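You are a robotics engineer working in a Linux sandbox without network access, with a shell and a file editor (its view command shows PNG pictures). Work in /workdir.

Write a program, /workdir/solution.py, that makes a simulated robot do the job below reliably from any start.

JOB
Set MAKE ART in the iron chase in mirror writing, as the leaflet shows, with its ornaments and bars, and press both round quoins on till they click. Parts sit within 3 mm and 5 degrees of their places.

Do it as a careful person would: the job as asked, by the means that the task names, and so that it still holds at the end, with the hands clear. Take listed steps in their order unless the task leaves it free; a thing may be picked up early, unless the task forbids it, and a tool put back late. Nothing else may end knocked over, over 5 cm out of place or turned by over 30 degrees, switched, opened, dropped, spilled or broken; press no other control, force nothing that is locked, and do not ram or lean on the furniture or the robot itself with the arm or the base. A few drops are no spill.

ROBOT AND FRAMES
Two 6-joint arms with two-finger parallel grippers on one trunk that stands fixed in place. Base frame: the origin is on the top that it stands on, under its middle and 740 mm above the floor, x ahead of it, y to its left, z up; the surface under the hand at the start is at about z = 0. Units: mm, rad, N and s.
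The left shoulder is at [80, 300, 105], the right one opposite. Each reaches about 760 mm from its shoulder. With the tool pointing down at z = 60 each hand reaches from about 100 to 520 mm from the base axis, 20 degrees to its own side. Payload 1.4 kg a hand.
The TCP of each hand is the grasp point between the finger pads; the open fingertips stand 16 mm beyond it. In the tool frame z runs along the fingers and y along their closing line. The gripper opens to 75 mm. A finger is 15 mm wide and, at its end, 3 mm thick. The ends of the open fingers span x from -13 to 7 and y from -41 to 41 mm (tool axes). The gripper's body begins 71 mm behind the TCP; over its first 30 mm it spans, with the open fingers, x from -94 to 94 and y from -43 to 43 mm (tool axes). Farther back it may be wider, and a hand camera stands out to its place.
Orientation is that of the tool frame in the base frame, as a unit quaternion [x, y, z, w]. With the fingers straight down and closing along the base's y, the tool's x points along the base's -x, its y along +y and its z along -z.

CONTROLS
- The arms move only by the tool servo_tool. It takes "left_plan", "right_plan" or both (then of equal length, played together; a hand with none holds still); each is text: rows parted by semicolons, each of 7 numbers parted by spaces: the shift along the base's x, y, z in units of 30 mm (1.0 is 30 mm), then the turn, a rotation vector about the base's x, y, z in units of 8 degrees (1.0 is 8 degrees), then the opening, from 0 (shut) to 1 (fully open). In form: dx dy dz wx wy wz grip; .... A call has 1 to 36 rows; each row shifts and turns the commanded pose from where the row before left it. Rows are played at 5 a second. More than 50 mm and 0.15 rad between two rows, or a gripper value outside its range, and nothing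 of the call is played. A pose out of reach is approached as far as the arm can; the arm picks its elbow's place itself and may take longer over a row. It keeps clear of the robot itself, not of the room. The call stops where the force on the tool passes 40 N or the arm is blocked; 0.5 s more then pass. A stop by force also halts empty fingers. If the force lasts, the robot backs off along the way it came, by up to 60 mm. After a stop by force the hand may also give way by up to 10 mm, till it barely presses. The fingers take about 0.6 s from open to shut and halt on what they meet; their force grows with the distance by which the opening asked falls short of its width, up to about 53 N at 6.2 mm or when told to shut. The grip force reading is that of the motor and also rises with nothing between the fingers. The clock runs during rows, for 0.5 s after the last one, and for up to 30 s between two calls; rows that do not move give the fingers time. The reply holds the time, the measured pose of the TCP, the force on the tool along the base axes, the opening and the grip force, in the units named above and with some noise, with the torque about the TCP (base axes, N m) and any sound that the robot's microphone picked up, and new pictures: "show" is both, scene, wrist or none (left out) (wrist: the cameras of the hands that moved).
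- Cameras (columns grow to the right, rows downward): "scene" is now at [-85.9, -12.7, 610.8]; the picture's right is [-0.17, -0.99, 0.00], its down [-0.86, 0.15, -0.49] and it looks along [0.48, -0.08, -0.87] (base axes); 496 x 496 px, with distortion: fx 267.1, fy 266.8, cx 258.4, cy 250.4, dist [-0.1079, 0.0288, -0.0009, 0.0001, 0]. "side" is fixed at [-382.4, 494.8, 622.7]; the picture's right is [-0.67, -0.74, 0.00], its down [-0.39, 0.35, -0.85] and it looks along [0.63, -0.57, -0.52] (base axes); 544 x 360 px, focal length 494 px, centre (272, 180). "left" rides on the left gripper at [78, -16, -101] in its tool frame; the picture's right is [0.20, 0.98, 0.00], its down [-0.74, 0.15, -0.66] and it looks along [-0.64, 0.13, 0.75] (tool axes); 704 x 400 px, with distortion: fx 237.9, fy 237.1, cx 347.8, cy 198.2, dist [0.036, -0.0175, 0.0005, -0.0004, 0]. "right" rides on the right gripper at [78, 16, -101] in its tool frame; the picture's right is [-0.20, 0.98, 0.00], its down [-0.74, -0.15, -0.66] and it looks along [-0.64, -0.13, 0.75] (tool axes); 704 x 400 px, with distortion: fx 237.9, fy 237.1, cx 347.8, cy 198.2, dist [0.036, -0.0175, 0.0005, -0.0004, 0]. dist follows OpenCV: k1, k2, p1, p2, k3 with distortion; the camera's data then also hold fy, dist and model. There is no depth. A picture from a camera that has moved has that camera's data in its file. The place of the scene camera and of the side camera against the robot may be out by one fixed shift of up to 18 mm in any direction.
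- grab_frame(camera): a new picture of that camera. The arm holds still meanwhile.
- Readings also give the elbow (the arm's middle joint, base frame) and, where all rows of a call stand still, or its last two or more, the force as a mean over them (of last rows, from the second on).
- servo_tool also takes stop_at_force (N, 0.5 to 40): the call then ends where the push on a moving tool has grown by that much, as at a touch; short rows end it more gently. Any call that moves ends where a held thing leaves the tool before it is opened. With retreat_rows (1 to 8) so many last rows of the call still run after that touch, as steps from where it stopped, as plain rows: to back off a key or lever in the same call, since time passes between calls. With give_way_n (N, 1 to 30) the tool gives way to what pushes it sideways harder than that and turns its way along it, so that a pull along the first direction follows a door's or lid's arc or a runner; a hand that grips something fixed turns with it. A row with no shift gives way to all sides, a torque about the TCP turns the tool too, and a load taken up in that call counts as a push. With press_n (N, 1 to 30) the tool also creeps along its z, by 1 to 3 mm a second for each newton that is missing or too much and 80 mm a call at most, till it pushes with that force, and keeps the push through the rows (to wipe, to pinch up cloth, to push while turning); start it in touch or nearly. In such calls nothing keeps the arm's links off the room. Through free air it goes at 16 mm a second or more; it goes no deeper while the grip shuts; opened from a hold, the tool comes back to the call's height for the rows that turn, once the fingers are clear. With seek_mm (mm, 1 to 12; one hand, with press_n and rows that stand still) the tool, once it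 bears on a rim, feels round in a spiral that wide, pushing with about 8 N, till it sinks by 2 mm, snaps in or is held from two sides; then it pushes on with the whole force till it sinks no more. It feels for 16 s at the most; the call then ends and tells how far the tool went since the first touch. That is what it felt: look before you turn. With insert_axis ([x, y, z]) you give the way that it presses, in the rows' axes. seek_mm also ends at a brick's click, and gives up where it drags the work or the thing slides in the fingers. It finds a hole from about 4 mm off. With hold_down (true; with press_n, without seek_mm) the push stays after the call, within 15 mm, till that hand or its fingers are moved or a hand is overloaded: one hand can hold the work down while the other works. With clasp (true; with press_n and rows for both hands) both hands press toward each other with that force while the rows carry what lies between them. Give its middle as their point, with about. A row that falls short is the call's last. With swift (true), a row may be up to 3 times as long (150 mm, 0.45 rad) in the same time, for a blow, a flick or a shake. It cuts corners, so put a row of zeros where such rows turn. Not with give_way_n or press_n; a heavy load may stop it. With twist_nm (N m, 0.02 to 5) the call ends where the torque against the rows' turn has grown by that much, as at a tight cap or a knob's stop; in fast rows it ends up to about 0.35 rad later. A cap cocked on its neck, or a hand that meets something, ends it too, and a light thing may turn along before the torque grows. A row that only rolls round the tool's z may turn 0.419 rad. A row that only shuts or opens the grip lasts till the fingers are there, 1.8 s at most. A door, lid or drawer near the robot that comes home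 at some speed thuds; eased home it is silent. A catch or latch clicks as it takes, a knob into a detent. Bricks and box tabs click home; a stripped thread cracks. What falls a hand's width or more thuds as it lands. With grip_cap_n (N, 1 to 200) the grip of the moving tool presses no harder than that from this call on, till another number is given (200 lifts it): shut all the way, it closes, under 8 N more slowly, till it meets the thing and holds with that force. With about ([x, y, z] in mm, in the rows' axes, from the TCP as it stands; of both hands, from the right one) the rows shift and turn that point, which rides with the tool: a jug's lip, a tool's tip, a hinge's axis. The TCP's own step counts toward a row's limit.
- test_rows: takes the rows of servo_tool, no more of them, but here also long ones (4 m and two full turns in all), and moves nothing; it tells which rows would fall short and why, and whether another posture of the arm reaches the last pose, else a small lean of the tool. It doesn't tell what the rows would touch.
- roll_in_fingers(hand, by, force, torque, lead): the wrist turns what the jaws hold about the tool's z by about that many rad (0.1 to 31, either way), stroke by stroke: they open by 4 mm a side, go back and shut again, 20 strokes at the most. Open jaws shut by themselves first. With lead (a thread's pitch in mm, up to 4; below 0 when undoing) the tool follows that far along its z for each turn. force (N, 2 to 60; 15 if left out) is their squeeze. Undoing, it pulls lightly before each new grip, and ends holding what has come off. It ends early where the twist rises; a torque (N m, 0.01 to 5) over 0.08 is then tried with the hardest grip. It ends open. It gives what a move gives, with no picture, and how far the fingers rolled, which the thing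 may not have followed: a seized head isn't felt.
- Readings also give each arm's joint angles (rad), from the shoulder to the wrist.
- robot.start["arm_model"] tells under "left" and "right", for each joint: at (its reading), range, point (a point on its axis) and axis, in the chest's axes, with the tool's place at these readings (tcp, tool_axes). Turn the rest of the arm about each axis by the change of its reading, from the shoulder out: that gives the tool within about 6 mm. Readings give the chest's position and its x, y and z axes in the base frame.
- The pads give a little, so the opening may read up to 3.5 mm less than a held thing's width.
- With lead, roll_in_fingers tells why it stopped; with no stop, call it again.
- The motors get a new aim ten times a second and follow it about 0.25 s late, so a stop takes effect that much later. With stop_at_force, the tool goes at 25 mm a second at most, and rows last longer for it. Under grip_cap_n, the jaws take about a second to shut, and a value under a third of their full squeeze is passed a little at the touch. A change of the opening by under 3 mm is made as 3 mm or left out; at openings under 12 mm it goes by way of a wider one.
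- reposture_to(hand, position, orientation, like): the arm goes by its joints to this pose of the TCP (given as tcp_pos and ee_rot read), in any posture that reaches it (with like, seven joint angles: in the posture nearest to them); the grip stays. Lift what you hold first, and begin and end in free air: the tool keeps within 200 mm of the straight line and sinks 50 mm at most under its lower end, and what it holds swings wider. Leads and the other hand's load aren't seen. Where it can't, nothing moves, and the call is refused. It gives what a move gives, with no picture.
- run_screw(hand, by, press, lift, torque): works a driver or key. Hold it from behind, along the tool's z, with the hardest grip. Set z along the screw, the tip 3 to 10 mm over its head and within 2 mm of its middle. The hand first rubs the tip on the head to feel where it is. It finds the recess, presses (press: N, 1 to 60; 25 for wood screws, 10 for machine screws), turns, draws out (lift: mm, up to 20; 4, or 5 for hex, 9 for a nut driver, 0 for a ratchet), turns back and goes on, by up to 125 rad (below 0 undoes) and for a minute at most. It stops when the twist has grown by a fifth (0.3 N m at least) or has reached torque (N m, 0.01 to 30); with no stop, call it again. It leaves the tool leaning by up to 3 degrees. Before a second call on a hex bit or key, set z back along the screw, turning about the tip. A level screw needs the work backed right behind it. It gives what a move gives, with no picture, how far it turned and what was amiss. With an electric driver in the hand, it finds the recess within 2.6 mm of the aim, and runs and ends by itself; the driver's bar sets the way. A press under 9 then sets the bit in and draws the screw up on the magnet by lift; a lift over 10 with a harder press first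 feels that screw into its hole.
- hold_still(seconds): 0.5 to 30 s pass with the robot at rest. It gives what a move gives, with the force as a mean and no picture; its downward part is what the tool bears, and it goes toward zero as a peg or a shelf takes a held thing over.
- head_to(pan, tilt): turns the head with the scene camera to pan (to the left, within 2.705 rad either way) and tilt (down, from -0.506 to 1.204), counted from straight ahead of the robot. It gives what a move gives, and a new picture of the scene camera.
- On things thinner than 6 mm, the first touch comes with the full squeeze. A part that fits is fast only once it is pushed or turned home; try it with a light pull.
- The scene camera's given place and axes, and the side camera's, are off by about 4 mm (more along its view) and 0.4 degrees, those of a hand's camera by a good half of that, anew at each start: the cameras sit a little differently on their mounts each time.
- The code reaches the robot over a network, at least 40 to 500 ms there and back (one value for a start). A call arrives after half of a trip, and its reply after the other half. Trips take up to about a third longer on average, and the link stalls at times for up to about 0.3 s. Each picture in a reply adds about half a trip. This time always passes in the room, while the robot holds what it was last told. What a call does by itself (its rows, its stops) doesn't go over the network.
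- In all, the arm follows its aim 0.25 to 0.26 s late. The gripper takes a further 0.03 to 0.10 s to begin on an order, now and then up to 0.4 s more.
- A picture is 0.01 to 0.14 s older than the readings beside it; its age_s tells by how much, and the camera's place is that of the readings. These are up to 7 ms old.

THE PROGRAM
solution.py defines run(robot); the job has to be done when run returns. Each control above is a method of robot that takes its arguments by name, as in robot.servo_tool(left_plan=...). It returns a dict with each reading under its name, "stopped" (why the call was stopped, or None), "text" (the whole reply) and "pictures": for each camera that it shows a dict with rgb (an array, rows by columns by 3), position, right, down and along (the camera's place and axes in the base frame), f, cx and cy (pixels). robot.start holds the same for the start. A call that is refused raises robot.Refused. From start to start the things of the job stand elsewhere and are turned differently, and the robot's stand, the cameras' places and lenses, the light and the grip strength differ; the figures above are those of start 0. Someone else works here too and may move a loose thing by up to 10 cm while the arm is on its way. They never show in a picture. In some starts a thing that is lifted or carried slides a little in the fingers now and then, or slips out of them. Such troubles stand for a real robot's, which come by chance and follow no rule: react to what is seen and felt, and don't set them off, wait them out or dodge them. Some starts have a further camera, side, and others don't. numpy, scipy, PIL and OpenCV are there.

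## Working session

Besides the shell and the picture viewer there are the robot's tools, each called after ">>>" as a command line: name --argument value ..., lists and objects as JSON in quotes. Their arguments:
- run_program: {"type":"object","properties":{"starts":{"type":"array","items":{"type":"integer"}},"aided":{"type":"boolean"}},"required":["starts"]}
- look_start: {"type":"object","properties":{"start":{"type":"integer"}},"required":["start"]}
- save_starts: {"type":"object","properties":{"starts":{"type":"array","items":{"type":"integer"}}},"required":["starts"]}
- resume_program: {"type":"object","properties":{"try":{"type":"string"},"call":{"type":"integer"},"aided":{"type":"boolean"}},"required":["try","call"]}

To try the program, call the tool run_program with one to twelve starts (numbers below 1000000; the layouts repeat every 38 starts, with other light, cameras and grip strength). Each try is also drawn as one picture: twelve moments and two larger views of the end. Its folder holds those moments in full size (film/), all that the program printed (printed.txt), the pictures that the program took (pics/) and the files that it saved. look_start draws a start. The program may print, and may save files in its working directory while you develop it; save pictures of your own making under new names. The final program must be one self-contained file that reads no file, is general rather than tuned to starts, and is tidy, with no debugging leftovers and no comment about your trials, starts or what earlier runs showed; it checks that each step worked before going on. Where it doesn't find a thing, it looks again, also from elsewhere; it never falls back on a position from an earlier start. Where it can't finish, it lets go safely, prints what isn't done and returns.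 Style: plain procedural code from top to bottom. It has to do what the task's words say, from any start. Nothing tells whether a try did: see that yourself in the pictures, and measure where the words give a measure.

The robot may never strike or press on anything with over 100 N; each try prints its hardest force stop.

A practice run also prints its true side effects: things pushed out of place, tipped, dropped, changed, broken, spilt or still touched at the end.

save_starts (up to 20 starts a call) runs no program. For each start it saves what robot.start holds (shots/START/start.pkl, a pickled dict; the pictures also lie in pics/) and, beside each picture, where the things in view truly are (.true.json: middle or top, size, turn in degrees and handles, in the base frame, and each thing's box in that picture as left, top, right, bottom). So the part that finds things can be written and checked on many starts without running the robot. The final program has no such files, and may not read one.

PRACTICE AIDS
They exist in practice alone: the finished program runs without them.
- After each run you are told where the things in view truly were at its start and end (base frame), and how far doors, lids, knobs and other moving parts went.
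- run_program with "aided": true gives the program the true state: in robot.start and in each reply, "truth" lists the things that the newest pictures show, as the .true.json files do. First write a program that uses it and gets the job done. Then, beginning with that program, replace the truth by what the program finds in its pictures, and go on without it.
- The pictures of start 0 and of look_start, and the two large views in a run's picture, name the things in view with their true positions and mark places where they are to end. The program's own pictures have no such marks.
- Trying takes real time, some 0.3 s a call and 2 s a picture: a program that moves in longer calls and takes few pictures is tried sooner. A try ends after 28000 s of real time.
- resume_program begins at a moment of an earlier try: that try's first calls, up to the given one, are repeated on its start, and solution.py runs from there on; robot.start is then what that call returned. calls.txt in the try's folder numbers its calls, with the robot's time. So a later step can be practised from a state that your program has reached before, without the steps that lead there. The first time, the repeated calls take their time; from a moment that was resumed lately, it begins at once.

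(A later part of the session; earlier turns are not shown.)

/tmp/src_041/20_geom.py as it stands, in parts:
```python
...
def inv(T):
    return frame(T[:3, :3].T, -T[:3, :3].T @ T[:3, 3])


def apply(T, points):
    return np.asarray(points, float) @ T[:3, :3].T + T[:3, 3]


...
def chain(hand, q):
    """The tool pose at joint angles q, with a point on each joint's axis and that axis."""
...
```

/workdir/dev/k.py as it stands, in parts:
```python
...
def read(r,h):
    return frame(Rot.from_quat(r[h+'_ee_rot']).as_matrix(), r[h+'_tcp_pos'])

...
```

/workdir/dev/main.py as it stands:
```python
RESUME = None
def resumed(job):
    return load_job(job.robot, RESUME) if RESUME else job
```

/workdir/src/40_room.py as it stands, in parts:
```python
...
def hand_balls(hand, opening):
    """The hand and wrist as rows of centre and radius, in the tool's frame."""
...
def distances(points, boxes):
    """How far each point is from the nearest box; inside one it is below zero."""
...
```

>>> run_program --starts '[3,11,16,30]' --aided true

```text
start 3: the program ran to its end; ended at 1101 s after 585 calls; force stops 0; side effects: none; picture: runs/044_start3/film.png
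truly, at the start (base frame, mm): iron chase middle [313.0, 120.0, 8.0], turned -6.0 degrees; letter m block middle [133.0, 421.0, 12.0], turned 54.0 degrees; letter a block middle [322.0, 306.0, 12.0], turned 92.0 degrees; letter k block middle [389.0, 465.0, 12.0], turned 143.0 degrees; letter e block middle [487.0, 182.0, 12.0], turned -19.0 degrees; diamond ornament block middle [150.0, 329.0, 12.0], turned 103.0 degrees; letter a block middle [530.0, 404.0, 12.0], turned 66.0 degrees; letter r block middle [93.0, 112.0, 12.0], turned -9.0 degrees; letter t block middle [314.0, 485.0, 12.0], turned -51.0 degrees; tree ornament block middle [477.0, 20.0, 12.0], turned 25.0 degrees; long spacing bar middle [138.0, -153.0, 7.0], turned -107.0 degrees; long spacing bar middle [416.0, -290.0, 7.0], turned 154.0 degrees; side bar middle [291.0, -71.0, 7.0], turned -163.0 degrees; round quoin middle [450.0, -125.0, 10.0], turned 109.0 degrees; round quoin middle [471.0, -56.0, 10.0], turned 78.0 degrees; leaflet middle [647.0, 65.0, 133.0], turned -91.0 degrees
truly, at the end (base frame, mm): iron chase middle [313.0, 120.0, 8.0], turned -6.0 degrees; letter a block middle [322.0, 306.0, 12.0], turned 92.0 degrees; letter k block middle [389.0, 465.0, 12.0], turned 143.0 degrees; letter e block middle [487.0, 182.0, 12.0], turned -19.0 degrees; diamond ornament block middle [150.0, 329.0, 12.0], turned 103.0 degrees; letter a block middle [530.0, 404.0, 12.0], turned 66.0 degrees; letter r block middle [93.0, 112.0, 12.0], turned -9.0 degrees; letter t block middle [385.0, 252.0, 12.0], turned -92.0 degrees; tree ornament block middle [432.0, -14.0, 10.0], turned -4.0 degrees; long spacing bar middle [138.0, -153.0, 7.0], turned -107.0 degrees; long spacing bar middle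 [416.0, -290.0, 7.0], turned 154.0 degrees; side bar middle [291.0, -71.0, 7.0], turned -163.0 degrees; round quoin middle [509.0, -175.0, 10.0], turned 109.0 degrees; round quoin middle [259.0, -15.0, 10.0], turned -79.0 degrees
toppled quoin 0.0 [258.  -4.  13.] ([256.0, -6.0, 13.0], 84)
toppled quoin -1.0 [249.  -8.  19.] ([256.0, -8.0, 14.0], 164)
   quoin up -1 -> -0.1 cost 7.9 ([256.0, -8.0, 14.0], 164)
   quoin up -0 -> -0.0 cost 8.5 ([258.0, -13.0, 13.0], 84)
  setback the quoin lies the other way round
   quoin up 0 -> 1.0 cost 7.0 ([258.0, -13.0, 13.0], 84)
  setback the quoin lies the other way round
   quoin up 0 -> 0.0 cost 8.5 ([258.0, -13.0, 13.0], 84)
   quoin up -0 -> 1.0 cost 7.6 ([259.0, -3.0, 13.0], 90)
  setback the quoin was stood up and has to be read anew
  upright after 5
  upright after 0
toppled tree 0.0 [392. -31.  10.] ([410.0, -45.0, 10.0], 90)
setback out something lies where the tree was to go
   tree up -0 -> -0.0 cost 8.8 ([431.0, -12.0, 10.0], 90)
   tree up 0 -> 1.0 cost 7.4 ([402.0, -41.0, 10.0], 90)
  setback something lies where the tree was to go
   tree up -0 -> 1.0 cost 7.3 ([434.0, -16.0, 10.0], 90)
  setback something lies where the tree was to go
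   tree up -0 -> 1.0 cost 7.3 ([434.0, -15.0, 10.0], 90)
  setback something lies where the tree was to go
   tree up -0 -> 1.0 cost 7.3 ([433.0, -14.0, 10.0], 90)
  setback something lies where the tree was to go
   tree up 0 -> 1.0 cost 7.3 ([432.0, -16.0, 10.0], 90)
  setback something lies where the tree was to go
   tree up -0 -> 1.0 cost 7.3 ([430.0, -13.0, 10.0], 90)
  setback something lies where the tree was to go
   tree up 0 -> 1.0 cost 7.3 ([432.0, -16.0, 10.0], 90)
  setback something lies where the tree was to go
   tree up -0 -> 1.0 cost 7.3 ([433.0, -15.0, 10.0], 90)
  setback something lies where the tree was to go
   tree up 0 -> 1.0 cost 7.3 ([431.0, -16.0, 10.0], 90)
  setback something lies where the tree was to go
toppled T 0.0 [291. 401.  21.] ([293.0, 403.0, 21.0], 90)
   T up -0 -> -0.0 cost 9.7 ([293.0, 403.0, 21.0], 90)
   T up 0 -> 1.0 cost 7.7 ([262.0, 374.0, 21.0], 90)
  setback the T lies the other way round
   T up 0 -> 1.0 cost 11.4 ([262.0, 374.0, 21.0], 90)
  setback the T was stood up and has to be read anew
  upright after 3
The form is set and both quoins have clicked.
tilted: [('tree ornament block', 90)]

start 11: the program ran to its end; ended at 726 s after 400 calls; force stops 0; side effects: none; picture: runs/044_start11/film.png
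truly, at the start (base frame, mm): iron chase middle [320.0, 36.0, 8.0], turned -135.0 degrees; letter m block middle [348.0, 232.0, 12.0], turned 28.0 degrees; letter a block middle [485.0, 282.0, 12.0], turned 43.0 degrees; letter k block middle [519.0, 227.0, 12.0], turned -11.0 degrees; letter e block middle [553.0, 164.0, 12.0], turned 64.0 degrees; diamond ornament block middle [401.0, 183.0, 12.0], turned 2.0 degrees; letter a block middle [501.0, 377.0, 12.0], turned 65.0 degrees; letter r block middle [258.0, 203.0, 12.0], turned -121.0 degrees; letter t block middle [669.0, 292.0, 12.0], turned 103.0 degrees; tree ornament block middle [615.0, 122.0, 12.0], turned 56.0 degrees; long spacing bar middle [57.0, -75.0, 7.0], turned -112.0 degrees; long spacing bar middle [141.0, -150.0, 7.0], turned -110.0 degrees; side bar middle [221.0, -318.0, 7.0], turned -28.0 degrees; round quoin middle [223.0, -241.0, 10.0], turned 120.0 degrees; round quoin middle [351.0, -104.0, 10.0], turned 33.0 degrees; leaflet middle [525.0, -140.0, 133.0], turned -129.0 degrees
truly, at the end (base frame, mm): iron chase middle [320.0, 36.0, 8.0], turned -135.0 degrees; letter m block middle [377.0, 205.0, 12.0], turned -89.0 degrees; letter a block middle [485.0, 282.0, 12.0], turned 43.0 degrees; letter k block middle [519.0, 227.0, 12.0], turned -11.0 degrees; letter e block middle [553.0, 164.0, 12.0], turned 64.0 degrees; diamond ornament block middle [231.0, 143.0, 12.0], turned -150.0 degrees; letter a block middle [501.0, 377.0, 12.0], turned 65.0 degrees; letter r block middle [258.0, 203.0, 12.0], turned -121.0 degrees; letter t block middle [669.0, 292.0, 12.0], turned 103.0 degrees; tree ornament block middle [615.0, 122.0, 12.0], turned 56.0 degrees; long spacing bar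 middle [57.0, -75.0, 7.0], turned -112.0 degrees; long spacing bar middle [141.0, -150.0, 7.0], turned -110.0 degrees; side bar middle [221.0, -318.0, 7.0], turned -28.0 degrees; round quoin middle [223.0, -241.0, 10.0], turned 120.0 degrees; round quoin middle [293.0, -156.0, 10.0], turned 161.0 degrees; leaflet middle [535.0, -144.0, 133.0], turned -128.0 degrees
toppled quoin 0.0 [ 289. -167.   13.] ([293.0, -158.0, 13.0], 90)
cannot topple quoin
   quoin up 0 -> 0.0 cost 8.6 ([293.0, -158.0, 13.0], 90)
   quoin up 0 -> 1.0 cost 7.1 ([289.0, -155.0, 13.0], 90)
  setback the quoin lies the other way round
   quoin up 0 -> 1.0 cost 7.7 ([289.0, -155.0, 13.0], 90)
  setback the quoin was stood up and has to be read anew
  upright after 3
toppled quoin 0.0 [ 290. -158.   13.] ([291.0, -150.0, 13.0], 84)
   quoin up 0 -> 1.0 cost 7.2 ([291.0, -150.0, 13.0], 84)
  setback the quoin was stood up and has to be read anew
  upright after 1
toppled diamond 0.0 [427. 129.  21.] ([436.0, 153.0, 21.0], 90)
toppled diamond -1.0 [190. 108.  23.] ([200.0, 108.0, 12.0], 180)
   diamond up -1 -> -0.1 cost 7.7 ([200.0, 108.0, 12.0], 180)
   diamond up -0 -> 1.0 cost 8.3 ([243.0, -127.0, 10.0], 90)
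  setback the diamond was stood up and has to be read anew
  upright after 2
toppled M 0.0 [370. 188.  20.] ([378.0, 210.0, 20.0], 90)
   M up 0 -> 1.0 cost 7.5 ([378.0, 210.0, 20.0], 90)
  setback the M was stood up and has to be read anew
  upright after 1
The form is set and both quoins have clicked.
tilted: []

start 16: the program ran to its end; ended at 840 s after 448 calls; force stops 0; side effects: none; picture: runs/044_start16/film.png
truly, at the start (base frame, mm): iron chase middle [356.0, -5.0, 8.0], turned 5.0 degrees; letter m block middle [160.0, -47.0, 12.0], turned 50.0 degrees; letter a block middle [347.0, 273.0, 12.0], turned 98.0 degrees; letter k block middle [221.0, 124.0, 12.0], turned -171.0 degrees; letter e block middle [502.0, 155.0, 12.0], turned 87.0 degrees; diamond ornament block middle [441.0, 314.0, 12.0], turned 175.0 degrees; letter a block middle [471.0, 252.0, 12.0], turned -161.0 degrees; letter r block middle [151.0, -124.0, 12.0], turned 79.0 degrees; letter t block middle [406.0, 179.0, 12.0], turned 172.0 degrees; tree ornament block middle [184.0, 61.0, 12.0], turned 175.0 degrees; long spacing bar middle [237.0, -295.0, 7.0], turned -83.0 degrees; long spacing bar middle [461.0, -234.0, 7.0], turned -162.0 degrees; side bar middle [496.0, -398.0, 7.0], turned 121.0 degrees; round quoin middle [322.0, -172.0, 10.0], turned -77.0 degrees; round quoin middle [484.0, -145.0, 10.0], turned 7.0 degrees; ink tin middle [699.0, 320.0, 28.0], turned 0.0 degrees
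truly, at the end (base frame, mm): iron chase middle [405.0, -21.0, 8.0], turned 5.0 degrees; letter m block middle [160.0, -47.0, 12.0], turned 50.0 degrees; letter a block middle [347.0, 273.0, 12.0], turned 98.0 degrees; letter k block middle [221.0, 124.0, 12.0], turned -171.0 degrees; letter e block middle [502.0, 155.0, 12.0], turned 87.0 degrees; diamond ornament block middle [412.0, 309.0, 12.0], turned 119.0 degrees; letter a block middle [471.0, 252.0, 12.0], turned -161.0 degrees; letter r block middle [254.0, -102.0, 12.0], turned 118.0 degrees; letter t block middle [406.0, 179.0, 12.0], turned 172.0 degrees; tree ornament block middle [184.0, 61.0, 12.0], turned 175.0 degrees; long spacing bar middle [237.0, -295.0, 7.0], turned -83.0 degrees; long spacing bar middle [461.0, -234.0, 7.0], turned -162.0 degrees; side bar middle [496.0, -398.0, 7.0], turned 121.0 degrees; round quoin middle [309.0, -172.0, 10.0], turned -143.0 degrees; round quoin middle [332.0, -256.0, 10.0], turned -41.0 degrees
toppled quoin 0.0 [ 336. -241.   13.] ([343.0, -256.0, 13.0], 84)
toppled quoin -1.0 [ 396. -158.   19.] ([398.0, -168.0, 10.0], 180)
   quoin up -1 -> -0.1 cost 8.4 ([398.0, -168.0, 10.0], 180)
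   quoin up -0 -> 1.0 cost 12.8 ([342.0, -258.0, 13.0], 84)
  setback the quoin was stood up and has to be read anew
  upright after 2
toppled quoin 0.0 [ 318. -166.   13.] ([310.0, -170.0, 13.0], 84)
   quoin up 0 -> 1.0 cost 7.0 ([310.0, -170.0, 13.0], 84)
  setback the quoin was stood up and has to be read anew
  upright after 1
toppled diamond 0.0 [407. 310.  10.] ([414.0, 310.0, 10.0], 90)
   diamond up 0 -> 0.0 cost 8.7 ([414.0, 310.0, 10.0], 90)
   diamond up 0 -> 1.0 cost 7.6 ([410.0, 311.0, 10.0], 90)
  setback the diamond lies the other way round
   diamond up -0 -> -0.0 cost 8.7 ([410.0, 311.0, 10.0], 90)
   diamond up 0 -> 1.0 cost 7.6 ([410.0, 308.0, 10.0], 90)
  setback the diamond was stood up and has to be read anew
  upright after 4
toppled R 0.0 [ 232. -130.   21.] ([223.0, -130.0, 21.0], 90)
toppled R -1.0 [ 248. -100.   23.] ([253.0, -104.0, 12.0], 180)
   R up -1 -> -0.1 cost 9.4 ([253.0, -104.0, 12.0], 180)
   R up -0 -> 1.0 cost 20.0 ([228.0, -134.0, 16.0], 90)
  setback the R was stood up and has to be read anew
  upright after 2
The form is set and both quoins have clicked.
tilted: []

start 30: the program ran to its end; ended at 924 s after 586 calls; force stops 0; side effects: none; picture: runs/044_start30/film.png
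truly, at the start (base frame, mm): iron chase middle [367.0, 66.0, 8.0], turned -91.0 degrees; letter m block middle [346.0, 521.0, 12.0], turned 154.0 degrees; letter a block middle [147.0, 399.0, 12.0], turned -105.0 degrees; letter k block middle [193.0, 28.0, 12.0], turned -65.0 degrees; letter e block middle [487.0, 501.0, 12.0], turned 63.0 degrees; diamond ornament block middle [216.0, 123.0, 12.0], turned 169.0 degrees; letter a block middle [362.0, 336.0, 12.0], turned 102.0 degrees; letter r block middle [493.0, -17.0, 12.0], turned 131.0 degrees; letter t block middle [225.0, 203.0, 12.0], turned 27.0 degrees; tree ornament block middle [455.0, 311.0, 12.0], turned -141.0 degrees; long spacing bar middle [447.0, -105.0, 7.0], turned -26.0 degrees; long spacing bar middle [249.0, -95.0, 7.0], turned 94.0 degrees; side bar middle [407.0, -284.0, 7.0], turned 41.0 degrees; round quoin middle [345.0, -140.0, 10.0], turned -78.0 degrees; round quoin middle [422.0, -193.0, 10.0], turned 48.0 degrees; ink tin middle [699.0, 420.0, 28.0], turned 0.0 degrees
truly, at the end (base frame, mm): iron chase middle [367.0, 66.0, 8.0], turned -91.0 degrees; letter m block middle [346.0, 521.0, 12.0], turned 154.0 degrees; letter a block middle [147.0, 399.0, 12.0], turned -105.0 degrees; letter k block middle [126.0, 51.0, 12.0], turned -119.0 degrees; letter e block middle [487.0, 501.0, 12.0], turned 63.0 degrees; diamond ornament block middle [214.0, 112.0, 12.0], turned 91.0 degrees; letter a block middle [362.0, 336.0, 12.0], turned 102.0 degrees; letter r block middle [493.0, -17.0, 12.0], turned 131.0 degrees; letter t block middle [225.0, 203.0, 12.0], turned 27.0 degrees; tree ornament block middle [455.0, 311.0, 12.0], turned -141.0 degrees; long spacing bar middle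 [447.0, -105.0, 7.0], turned -26.0 degrees; long spacing bar middle [249.0, -95.0, 7.0], turned 94.0 degrees; side bar middle [407.0, -284.0, 7.0], turned 41.0 degrees; round quoin middle [126.0, -65.0, 10.0], turned 98.0 degrees; round quoin middle [273.0, 264.0, 10.0], turned -33.0 degrees
toppled quoin 0.0 [138.  76.  13.] ([132.0, 96.0, 13.0], 84)
toppled quoin -1.0 [130. -66.  19.] ([130.0, -63.0, 10.0], 176)
   quoin up -1 -> -0.1 cost 8.2 ([130.0, -63.0, 10.0], 176)
   quoin up -0 -> -0.0 cost 8.7 ([126.0, -69.0, 13.0], 84)
   quoin up 0 -> 1.0 cost 7.3 ([159.0, -70.0, 13.0], 84)
  setback the quoin was stood up and has to be read anew
  upright after 3
toppled quoin 0.0 [311. 249.  13.] ([296.0, 263.0, 13.0], 90)
   quoin up -0 -> 1.0 cost 7.1 ([296.0, 263.0, 13.0], 90)
  setback the left hand did not get through
   quoin up 0 -> 1.0 cost 7.1 ([273.0, 266.0, 13.0], 90)
  setback the quoin was stood up and has to be read anew
  upright after 2
toppled diamond 0.0 [204. 115.  10.] ([186.0, 121.0, 10.0], 90)
solution.py:1011: RuntimeWarning: invalid value encountered in scalar divide
  trace('say', None, 'bore', middle / around)  #D
toppled diamond -1.0 [221. 113.  23.] ([214.0, 119.0, 12.0], 180)
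   diamond up -1 -> -0.1 cost 7.2 ([214.0, 119.0, 12.0], 180)
   diamond up -0 -> 1.0 cost 19.8 ([219.0, 119.0, 10.0], 90)
  setback the diamond was stood up and has to be read anew
  upright after 2
setback out something lies where the K was to go
  upright after 0
The form is set and both quoins have clicked.
tilted: []
```

```bash
cd /workdir; cat > dev/t2.py <<'E'
exec(open('/workdir/dev/lib.py').read())
last=None
for call,pics,truth in pickle.load(open('runs/044_start11/truths.pkl','rb')):
    for t in truth:
        if t['name']=='leaflet' and t['centre']!=last: last=t['centre']; print('leaflet',call,pics,last,t['yaw'])
E
python3 dev/t2.py; grep -n -B7 "something lies where" runs/044_start3/trace.txt | sed -n 1,16p | cut -c1-210; grep -B7 "something lies where the K\|^.*STATE end" runs/044_start30/trace.txt | cut -c1-150 | tail -3;  grep -h "bore\|other way" runs/044_start3/trace.txt | sed -n 1,60p | awk '{printf "%s %s; ", $1, $4}'
```

```text
leaflet 1 0 [525.0, -140.0, 133.0] -129.0
leaflet 301 66 [528.0, -141.0, 133.0] -129.0
leaflet 303 66 [529.0, -142.0, 133.0] -129.0
leaflet 305 66 [535.0, -144.0, 133.0] -128.0
721-[314 568s]   send left [424.85 -13.21  51.99] lag [ -6.   1.  28. -20.  14.  -9.] F [-0.04, 0.41, 1.36] open 41.0 50.8
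722-[314 568s]  look #68 left
723-[314 568s]  fit tree share 0.89 54 d [ 0.37  0.02 -0.45 -0.61 -6.38  0.49] sd [ 0.19  0.38  1.04  9.84 11.22  6.68] at [429.39 -10.34  32.24] 30.28
724-[314 568s]  fit tree share 0.0 0 d [0. 0. 0. 0. 0. 0.] sd [  4.24   4.16   3.61   6.8    6.41 133.38] at [434.11 -11.12   0.  ] 30.0
725-[314 568s]  fit tree share 0.0 0 d [0. 0. 0. 0. 0. 0.] sd [  4.24   4.16   3.61   6.8    6.41 133.38] at [434.11 -11.12   0.  ] -150.0
726-[314 568s]  fit quoin share 0.88 61 d [ 1.57 -0.08  0.75 -0.57  0.79  0.44] sd [  1.48   0.22   1.37   6.23   6.42 133.37] at [ 507.28 -173.87    0.75] 117.36
727-[314 568s] bore 0.99850583
728:[314 568s] SETBACK something lies where the tree was to go
--
771-[335 613s]  look #72 left
772-[335 613s]  fit tree share 0.95 58 d [  0.86   0.02  -1.24  -0.23 -22.44   0.57] sd [ 0.18  0.39  1.08  9.91 10.84  6.9 ] at [429.97 -11.25  32.91] 30.0
773-[335 613s]  fit quoin share 0.78 54 d [-0.97  0.    0.23  0.19 -0.65  0.2 ] sd [  1.54   0.23   1.44   6.24   6.46 133.37] at [ 507.88 -174.64    0.23] -63.68
774-[335 613s]  fit quoin share 0.96 66 d [-3.55 -0.05  2.87  0.17 -2.03  0.65] sd [  1.51   0.21   1.29   6.28   6.45 133.37] at [ 506.69 -172.35    2.87] -63.65
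775-[335 613s] bore 0.99857414
776-[335 613s]  fit tree share 0.0 0 d [0. 0. 0. 0. 0. 0.] sd [  4.24   4.16   3.61   6.76   6.4  133.38] at [432.42 -12.2    0.  ] 30.0
777-[335 613s]  fit tree share 0.0 0 d [0. 0. 0. 0. 0. 0.] sd [  4.24   4.16   3.61   6.76   6.4  133.38] at [432.42 -12.2    0.  ] -150.0
[581 913s]   send left [132.29  53.32  57.08] lag [-2. -6. -2.  6.  7.  0.] F [0.1, 0.8, -2.74] open 58.0 0.1
[582 915s]   send left [132.27  53.19  57.1 ] lag [-2. -5. -3.  8.  8.  2.] F [0.45, 0.42, -1.61] open 75.0 0.1
[582 915s] STATE end
[54 1.001992; [54 0.9929122; [61 0.9983006; [77 1.021285; [79 1.0263386; [79 0.9961676; [89 0.9921558; [108 0.16179565; [117 0.9990224; [134 0.3792801; [134 0.38783124; [134 1.0145787; [138 0.52897114; [161 1.2984517; [161 the; [169 0.19378504; [169 the; [206 1.0002334; [208 1.0048903; [226 0.99727625; [226 1.0286242; [226 1.0252613; [226 0.9938495; [233 0.98999; [233 0.9917382; [248 1.005826; [277 0.9999114; [314 0.99850583; [335 0.99857414; [355 1.0069759; [373 1.0046118; [393 1.003779; [413 0.99805665; [432 1.0013777; [454 1.0055355; [474 0.9888592; [548 the; 
```

```bash
cd /workdir; awk '/^\[29[0-9] |^\[30[0-6] /' runs/044_start11/trace.txt | grep -v " fit \|reads\|wood" | cut -c1-170; cat > dev/t3.py <<'E'
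exec(open('/workdir/dev/lib.py').read())
D=pickle.load(open('runs/044_start11/data.pkl','rb'))
f=[f for f in sorted(glob.glob('runs/044_start11/state_*')) if int(f[-8:-4])<301][-1]
job=Record(**pickle.load(open(f,'rb')))
for h,q,aim,*_,call in D:
    if 294<=call<=307:
        arm=job.arms[h]; T,P,A=chain(h,q+job.belief[arm.slots]); b=hand_balls(h,40)
        d=distances(apply(T,b[:,:3]),job.furniture[:1])-b[:,3]
        print(call,h,T[:3,3].round(),'z',T[:3,2],'leaflet %.0f'%d.min(),b[d.argmin()],'joints',distances(P[2:],job.furniture[:1]).round())
print(inv(job.furniture[0][0]@np.eye(4))@np.array([0,155,0,1]))
E
python3 dev/t3.py
```

```text
[290 536s] TEXT test_rows ['every row is in reach']
[291 538s]   send right [189.52 100.75  18.9 ] lag [ 5.  9.  1.  1. -9. -2.] F [0.61, -0.03, 1.68] open 61.6 0.1
[291 538s]  settle 1 0.59 -1.01 True
[292 540s]   send right [189.51 100.78  18.8 ] lag [ 5.  9.  1.  2. -9. -2.] F [0.43, -0.98, 1.84] open 41.2 56.3
[293 540s] TEXT test_rows ['every row is in reach']
[294 542s]   send right [190.34 101.55  56.79] lag [  5. -16. -10.  11.  -7.  -6.] F [0.32, -0.35, -3.14] open 41.2 56.2
[295 543s]   send right [190.04 101.78  56.94] lag [  6. -16. -10.  12.  -9.  -6.] F [0.49, -0.11, -2.22] open 41.2 55.8
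[295 543s]  look #65 right
[296 543s] TEXT test_rows ['every row is in reach']
[296 543s]  travel right 0.47 [8, 8, 28, 28] 0
[297 543s] TEXT test_rows ['every row is in reach']
[298 550s]   send right [ 220.91 -133.04   51.12] lag [-6. 11.  0. 10. 11. -6.] F [-0.76, 0.3, 0.63] open 41.2 55.8
[299 551s]   send right [ 220.91 -133.04   51.12] lag [-6. 11.  0.  9. 10. -6.] F [-0.92, 0.16, 0.2] open 41.2 56.3
[299 551s]  look #66 right
[299 551s] bore 0.98160064
[299 551s] bore 0.96666056
[299 551s]  settle 0 2.8 20.06 False
[300 551s] TEXT test_rows ['every row is in reach']
[301 553s] TEXT servo_tool ['the right forearm leant on something, up to 13 N']
[301 553s]   send right [ 225.7  -130.9    35.84] lag [ -6.  26.  18. -12.   7.  -3.] F [-0.39, 0.8, 2.94] open 41.2 56.0
[301 553s]  settle 1 3.23 4.46 True
[302 553s] TEXT test_rows ['every row is in reach']
[303 555s] TEXT servo_tool ['the right forearm leant on something, up to 5 N']
[303 555s]   send right [ 222.17 -131.94   33.62] lag [-7. 32.  8. 10.  4.  5.] F [-2.86, 0.4, 2.84] open 41.2 55.8
[303 555s]  settle 2 0.87 2.36 True
[304 555s] TEXT test_rows ['every row is in reach']
[305 556s] TEXT servo_tool ['the right forearm leant on something, up to 16 N', 'stopped in row 6 (right hand): the arm was blocked; the commanded pose is now the measure
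[305 556s]   send right [ 225.34 -131.4    24.59] lag [0. 0. 0. 0. 0. 0.] F None open 41.2 56.2
[306 557s]   send right [ 225.11 -131.34   24.44] lag [ 0.  1. -1.  1. -1.  2.] F [-0.36, 0.32, 0.14] open 41.2 55.8
294 right [189. 102.  57.] z [ 0.01  0.76 -0.66] leaflet 235 [  78.   16. -101.   18.] joints [370. 335. 320. 320.]
295 right [189. 102.  57.] z [ 0.01  0.76 -0.65] leaflet 235 [  78.   16. -101.   18.] joints [370. 334. 320. 320.]
298 right [ 221. -134.   51.] z [-0.52  0.29 -0.8 ] leaflet 41 [-74. -44. -87.  20.] joints [291. 111.  90.  90.]
299 right [ 221. -134.   51.] z [-0.52  0.29 -0.8 ] leaflet 41 [-74. -44. -87.  20.] joints [291. 111.  90.  90.]
301 right [ 226. -131.   36.] z [-0.48  0.31 -0.82] leaflet 32 [-74. -44. -87.  20.] joints [290. 108.  85.  85.]
303 right [ 222. -132.   33.] z [-0.49  0.31 -0.81] leaflet 32 [-74. -44. -87.  20.] joints [288. 106.  84.  84.]
305 right [ 225. -131.   24.] z [-0.49  0.3  -0.82] leaflet 27 [-74. -44. -87.  20.] joints [282. 101.  78.  78.]
306 right [ 225. -131.   24.] z [-0.49  0.3  -0.82] leaflet 27 [-74. -44. -87.  20.] joints [283. 101.  78.  78.]
307 right [ 225. -131.   24.] z [-0.49  0.3  -0.82] leaflet 27 [-74. -44. -87.  20.] joints [283. 102.  79.  79.]
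[ 508.78 -140.89  131.45    1.  ]
```

```bash
cd /workdir; grep -c "leant" runs/*/trace.txt | grep -v ":0" | tr '\n' ' '; grep -h "leant" runs/0[34]*/trace.txt | cut -c1-110 | head -20; python3 -c "
import pickle
T=pickle.load(open('runs/044_start11/truths.pkl','rb'))
print([t for t in T[0][2] if t['name']=='leaflet'])"; cp solution.py /tmp/sol_tip.py; cat > solution.py <<'E'
def run(robot):
    r = robot.head_to(pan=-.45, tilt=1.05)
    print(r['right_joint angles'], r['right_elbow'], r['right_tcp_pos'])
    if 'side' in robot.start.get('pictures', {}) or True:
        try: robot.grab_frame(camera='side')
        except robot.Refused: print('no side')
E
```

```text
runs/044_start11/trace.txt:3 [301 553s] TEXT servo_tool ['the right forearm leant on something, up to 13 N']
[303 555s] TEXT servo_tool ['the right forearm leant on something, up to 5 N']
[305 556s] TEXT servo_tool ['the right forearm leant on something, up to 16 N', 'stopped in row 6 (right hand)
[{'name': 'leaflet', 'centre': [525.0, -140.0, 133.0], 'size': [420.0, 193.0, 265.0], 'yaw': -129.0, 'tilt': 0, 'foot_top_z': [0.0, 265.0]}]
```

>>> resume_program --try "044_start11" --call 303

```text
start 11: the program ran to its end; ended at 556 s after 2 calls; force stops 0; side effects: sort diamond2 is still touched; type leaflet is still touched; picture: runs/045_start11/film.png
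truly, at the start (base frame, mm): iron chase middle [320.0, 36.0, 8.0], turned -135.0 degrees; letter m block middle [348.0, 232.0, 12.0], turned 28.0 degrees; letter a block middle [485.0, 282.0, 12.0], turned 43.0 degrees; letter k block middle [519.0, 227.0, 12.0], turned -11.0 degrees; letter e block middle [553.0, 164.0, 12.0], turned 64.0 degrees; diamond ornament block middle [401.0, 183.0, 12.0], turned 2.0 degrees; letter a block middle [501.0, 377.0, 12.0], turned 65.0 degrees; letter r block middle [258.0, 203.0, 12.0], turned -121.0 degrees; letter t block middle [669.0, 292.0, 12.0], turned 103.0 degrees; tree ornament block middle [615.0, 122.0, 12.0], turned 56.0 degrees; long spacing bar middle [57.0, -75.0, 7.0], turned -112.0 degrees; long spacing bar middle [141.0, -150.0, 7.0], turned -110.0 degrees; side bar middle [221.0, -318.0, 7.0], turned -28.0 degrees; round quoin middle [223.0, -241.0, 10.0], turned 120.0 degrees; round quoin middle [351.0, -104.0, 10.0], turned 33.0 degrees; leaflet middle [525.0, -140.0, 133.0], turned -129.0 degrees
truly, at the end (base frame, mm): iron chase middle [320.0, 36.0, 8.0], turned -135.0 degrees; letter m block middle [348.0, 232.0, 12.0], turned 28.0 degrees; letter a block middle [485.0, 282.0, 12.0], turned 43.0 degrees; letter k block middle [519.0, 227.0, 12.0], turned -11.0 degrees; letter e block middle [553.0, 164.0, 12.0], turned 64.0 degrees; diamond ornament block middle [235.0, -124.0, 27.0], turned 169.0 degrees; letter a block middle [501.0, 377.0, 12.0], turned 65.0 degrees; letter r block middle [258.0, 203.0, 12.0], turned -121.0 degrees; letter t block middle [669.0, 292.0, 12.0], turned 103.0 degrees; tree ornament block middle [615.0, 122.0, 12.0], turned 56.0 degrees; long spacing bar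 middle [57.0, -75.0, 7.0], turned -112.0 degrees; long spacing bar middle [141.0, -150.0, 7.0], turned -110.0 degrees; side bar middle [221.0, -318.0, 7.0], turned -28.0 degrees; round quoin middle [223.0, -241.0, 10.0], turned 120.0 degrees; round quoin middle [293.0, -156.0, 10.0], turned 161.0 degrees; leaflet middle [529.0, -142.0, 133.0], turned -129.0 degrees
[0.349, 0.351, 0.0, 2.039, 1.086, 1.042, 0.721] [163.9, -262.1, 353.1] [233.7, -120.9, 34.2]
```

```bash
cd /workdir; cp /tmp/solution_041.py solution.py; ls runs | tail -1; ls runs/$(ls runs | tail -1)/pics runs/$(ls runs | tail -1)/film
```

```text
045_start11
runs/045_start11/film:
00_0s.png
01_26s.png
02_55s.png
03_90s.png
04_115s.png
05_149s.png
06_186s.png
07_233s.png
08_297s.png
09_396s.png
10_494s.png
11_556s.png

runs/045_start11/pics:
349_scene.json
349_scene.png
350_side.json
350_side.png
```

```bash
cd /workdir && cat build.sh && wc -l src/* && ls dev runs | head -100
```

```text
#!/bin/bash
# usage: build.sh dev/main.py  (dev build)  |  build.sh final
cd /workdir
if [ "$1" = final ]; then cat src/*.py | grep -v '#D$' > solution.py; else cat src/*.py dev/hooks.py "$@" > solution.py; fi
python3 -m py_compile solution.py
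    79 src/10_head.py
   124 src/20_geom.py
   238 src/30_edges.py
   136 src/40_room.py
   312 src/50_move.py
   233 src/60_look.py
   321 src/70_find.py
   236 src/80_plan.py
   203 src/85_work.py
    92 src/87_quoin.py
   169 src/90_run.py
  2143 total
dev:
a1.py
a10.py
a11.py
a12.py
a2.py
a3.py
a4.py
a5.py
a6.py
a7.py
a8.py
a9.py
b1.py
b2.py
b3.py
b4.py
b5.py
b6.py
b7.py
bias.py
bias2.py
c1.py
c2.py
c3.py
c4.py
c5.py
c6.py
c7.py
c8.py
c9.py
d31.py
dragt.py
e036.txt
e1.py
e2.py
e3.py
ed.py
ex.py
f1.py
f2.py
f3.py
fake.py
far2.py
fart.py
foot.py
g1.py
g2.py
g3.py
g4.py
g5.py
g6.py
g7.py
g8.py
gq.py
guard2.py
h1.py
h2.py
h3.py
hooks.py
k.py
kin.py
l1.py
l2.py
l3.py
l4.py
l5.py
lib.py
main.py
meas.py
moved.py
p1.py
p2.py
p3.py
q1.py
r.py
reach.py
reach2.py
sheet.py
sl.py
slips.py
sum.py
t1.py
t2.py
t3.py
tin.py
tip.py
vis0.py
w1.py
w2.py
w3.py
w4.py
w5.py
z1.py

runs:
003_start18
004_start2
005_start18
005_start2
```

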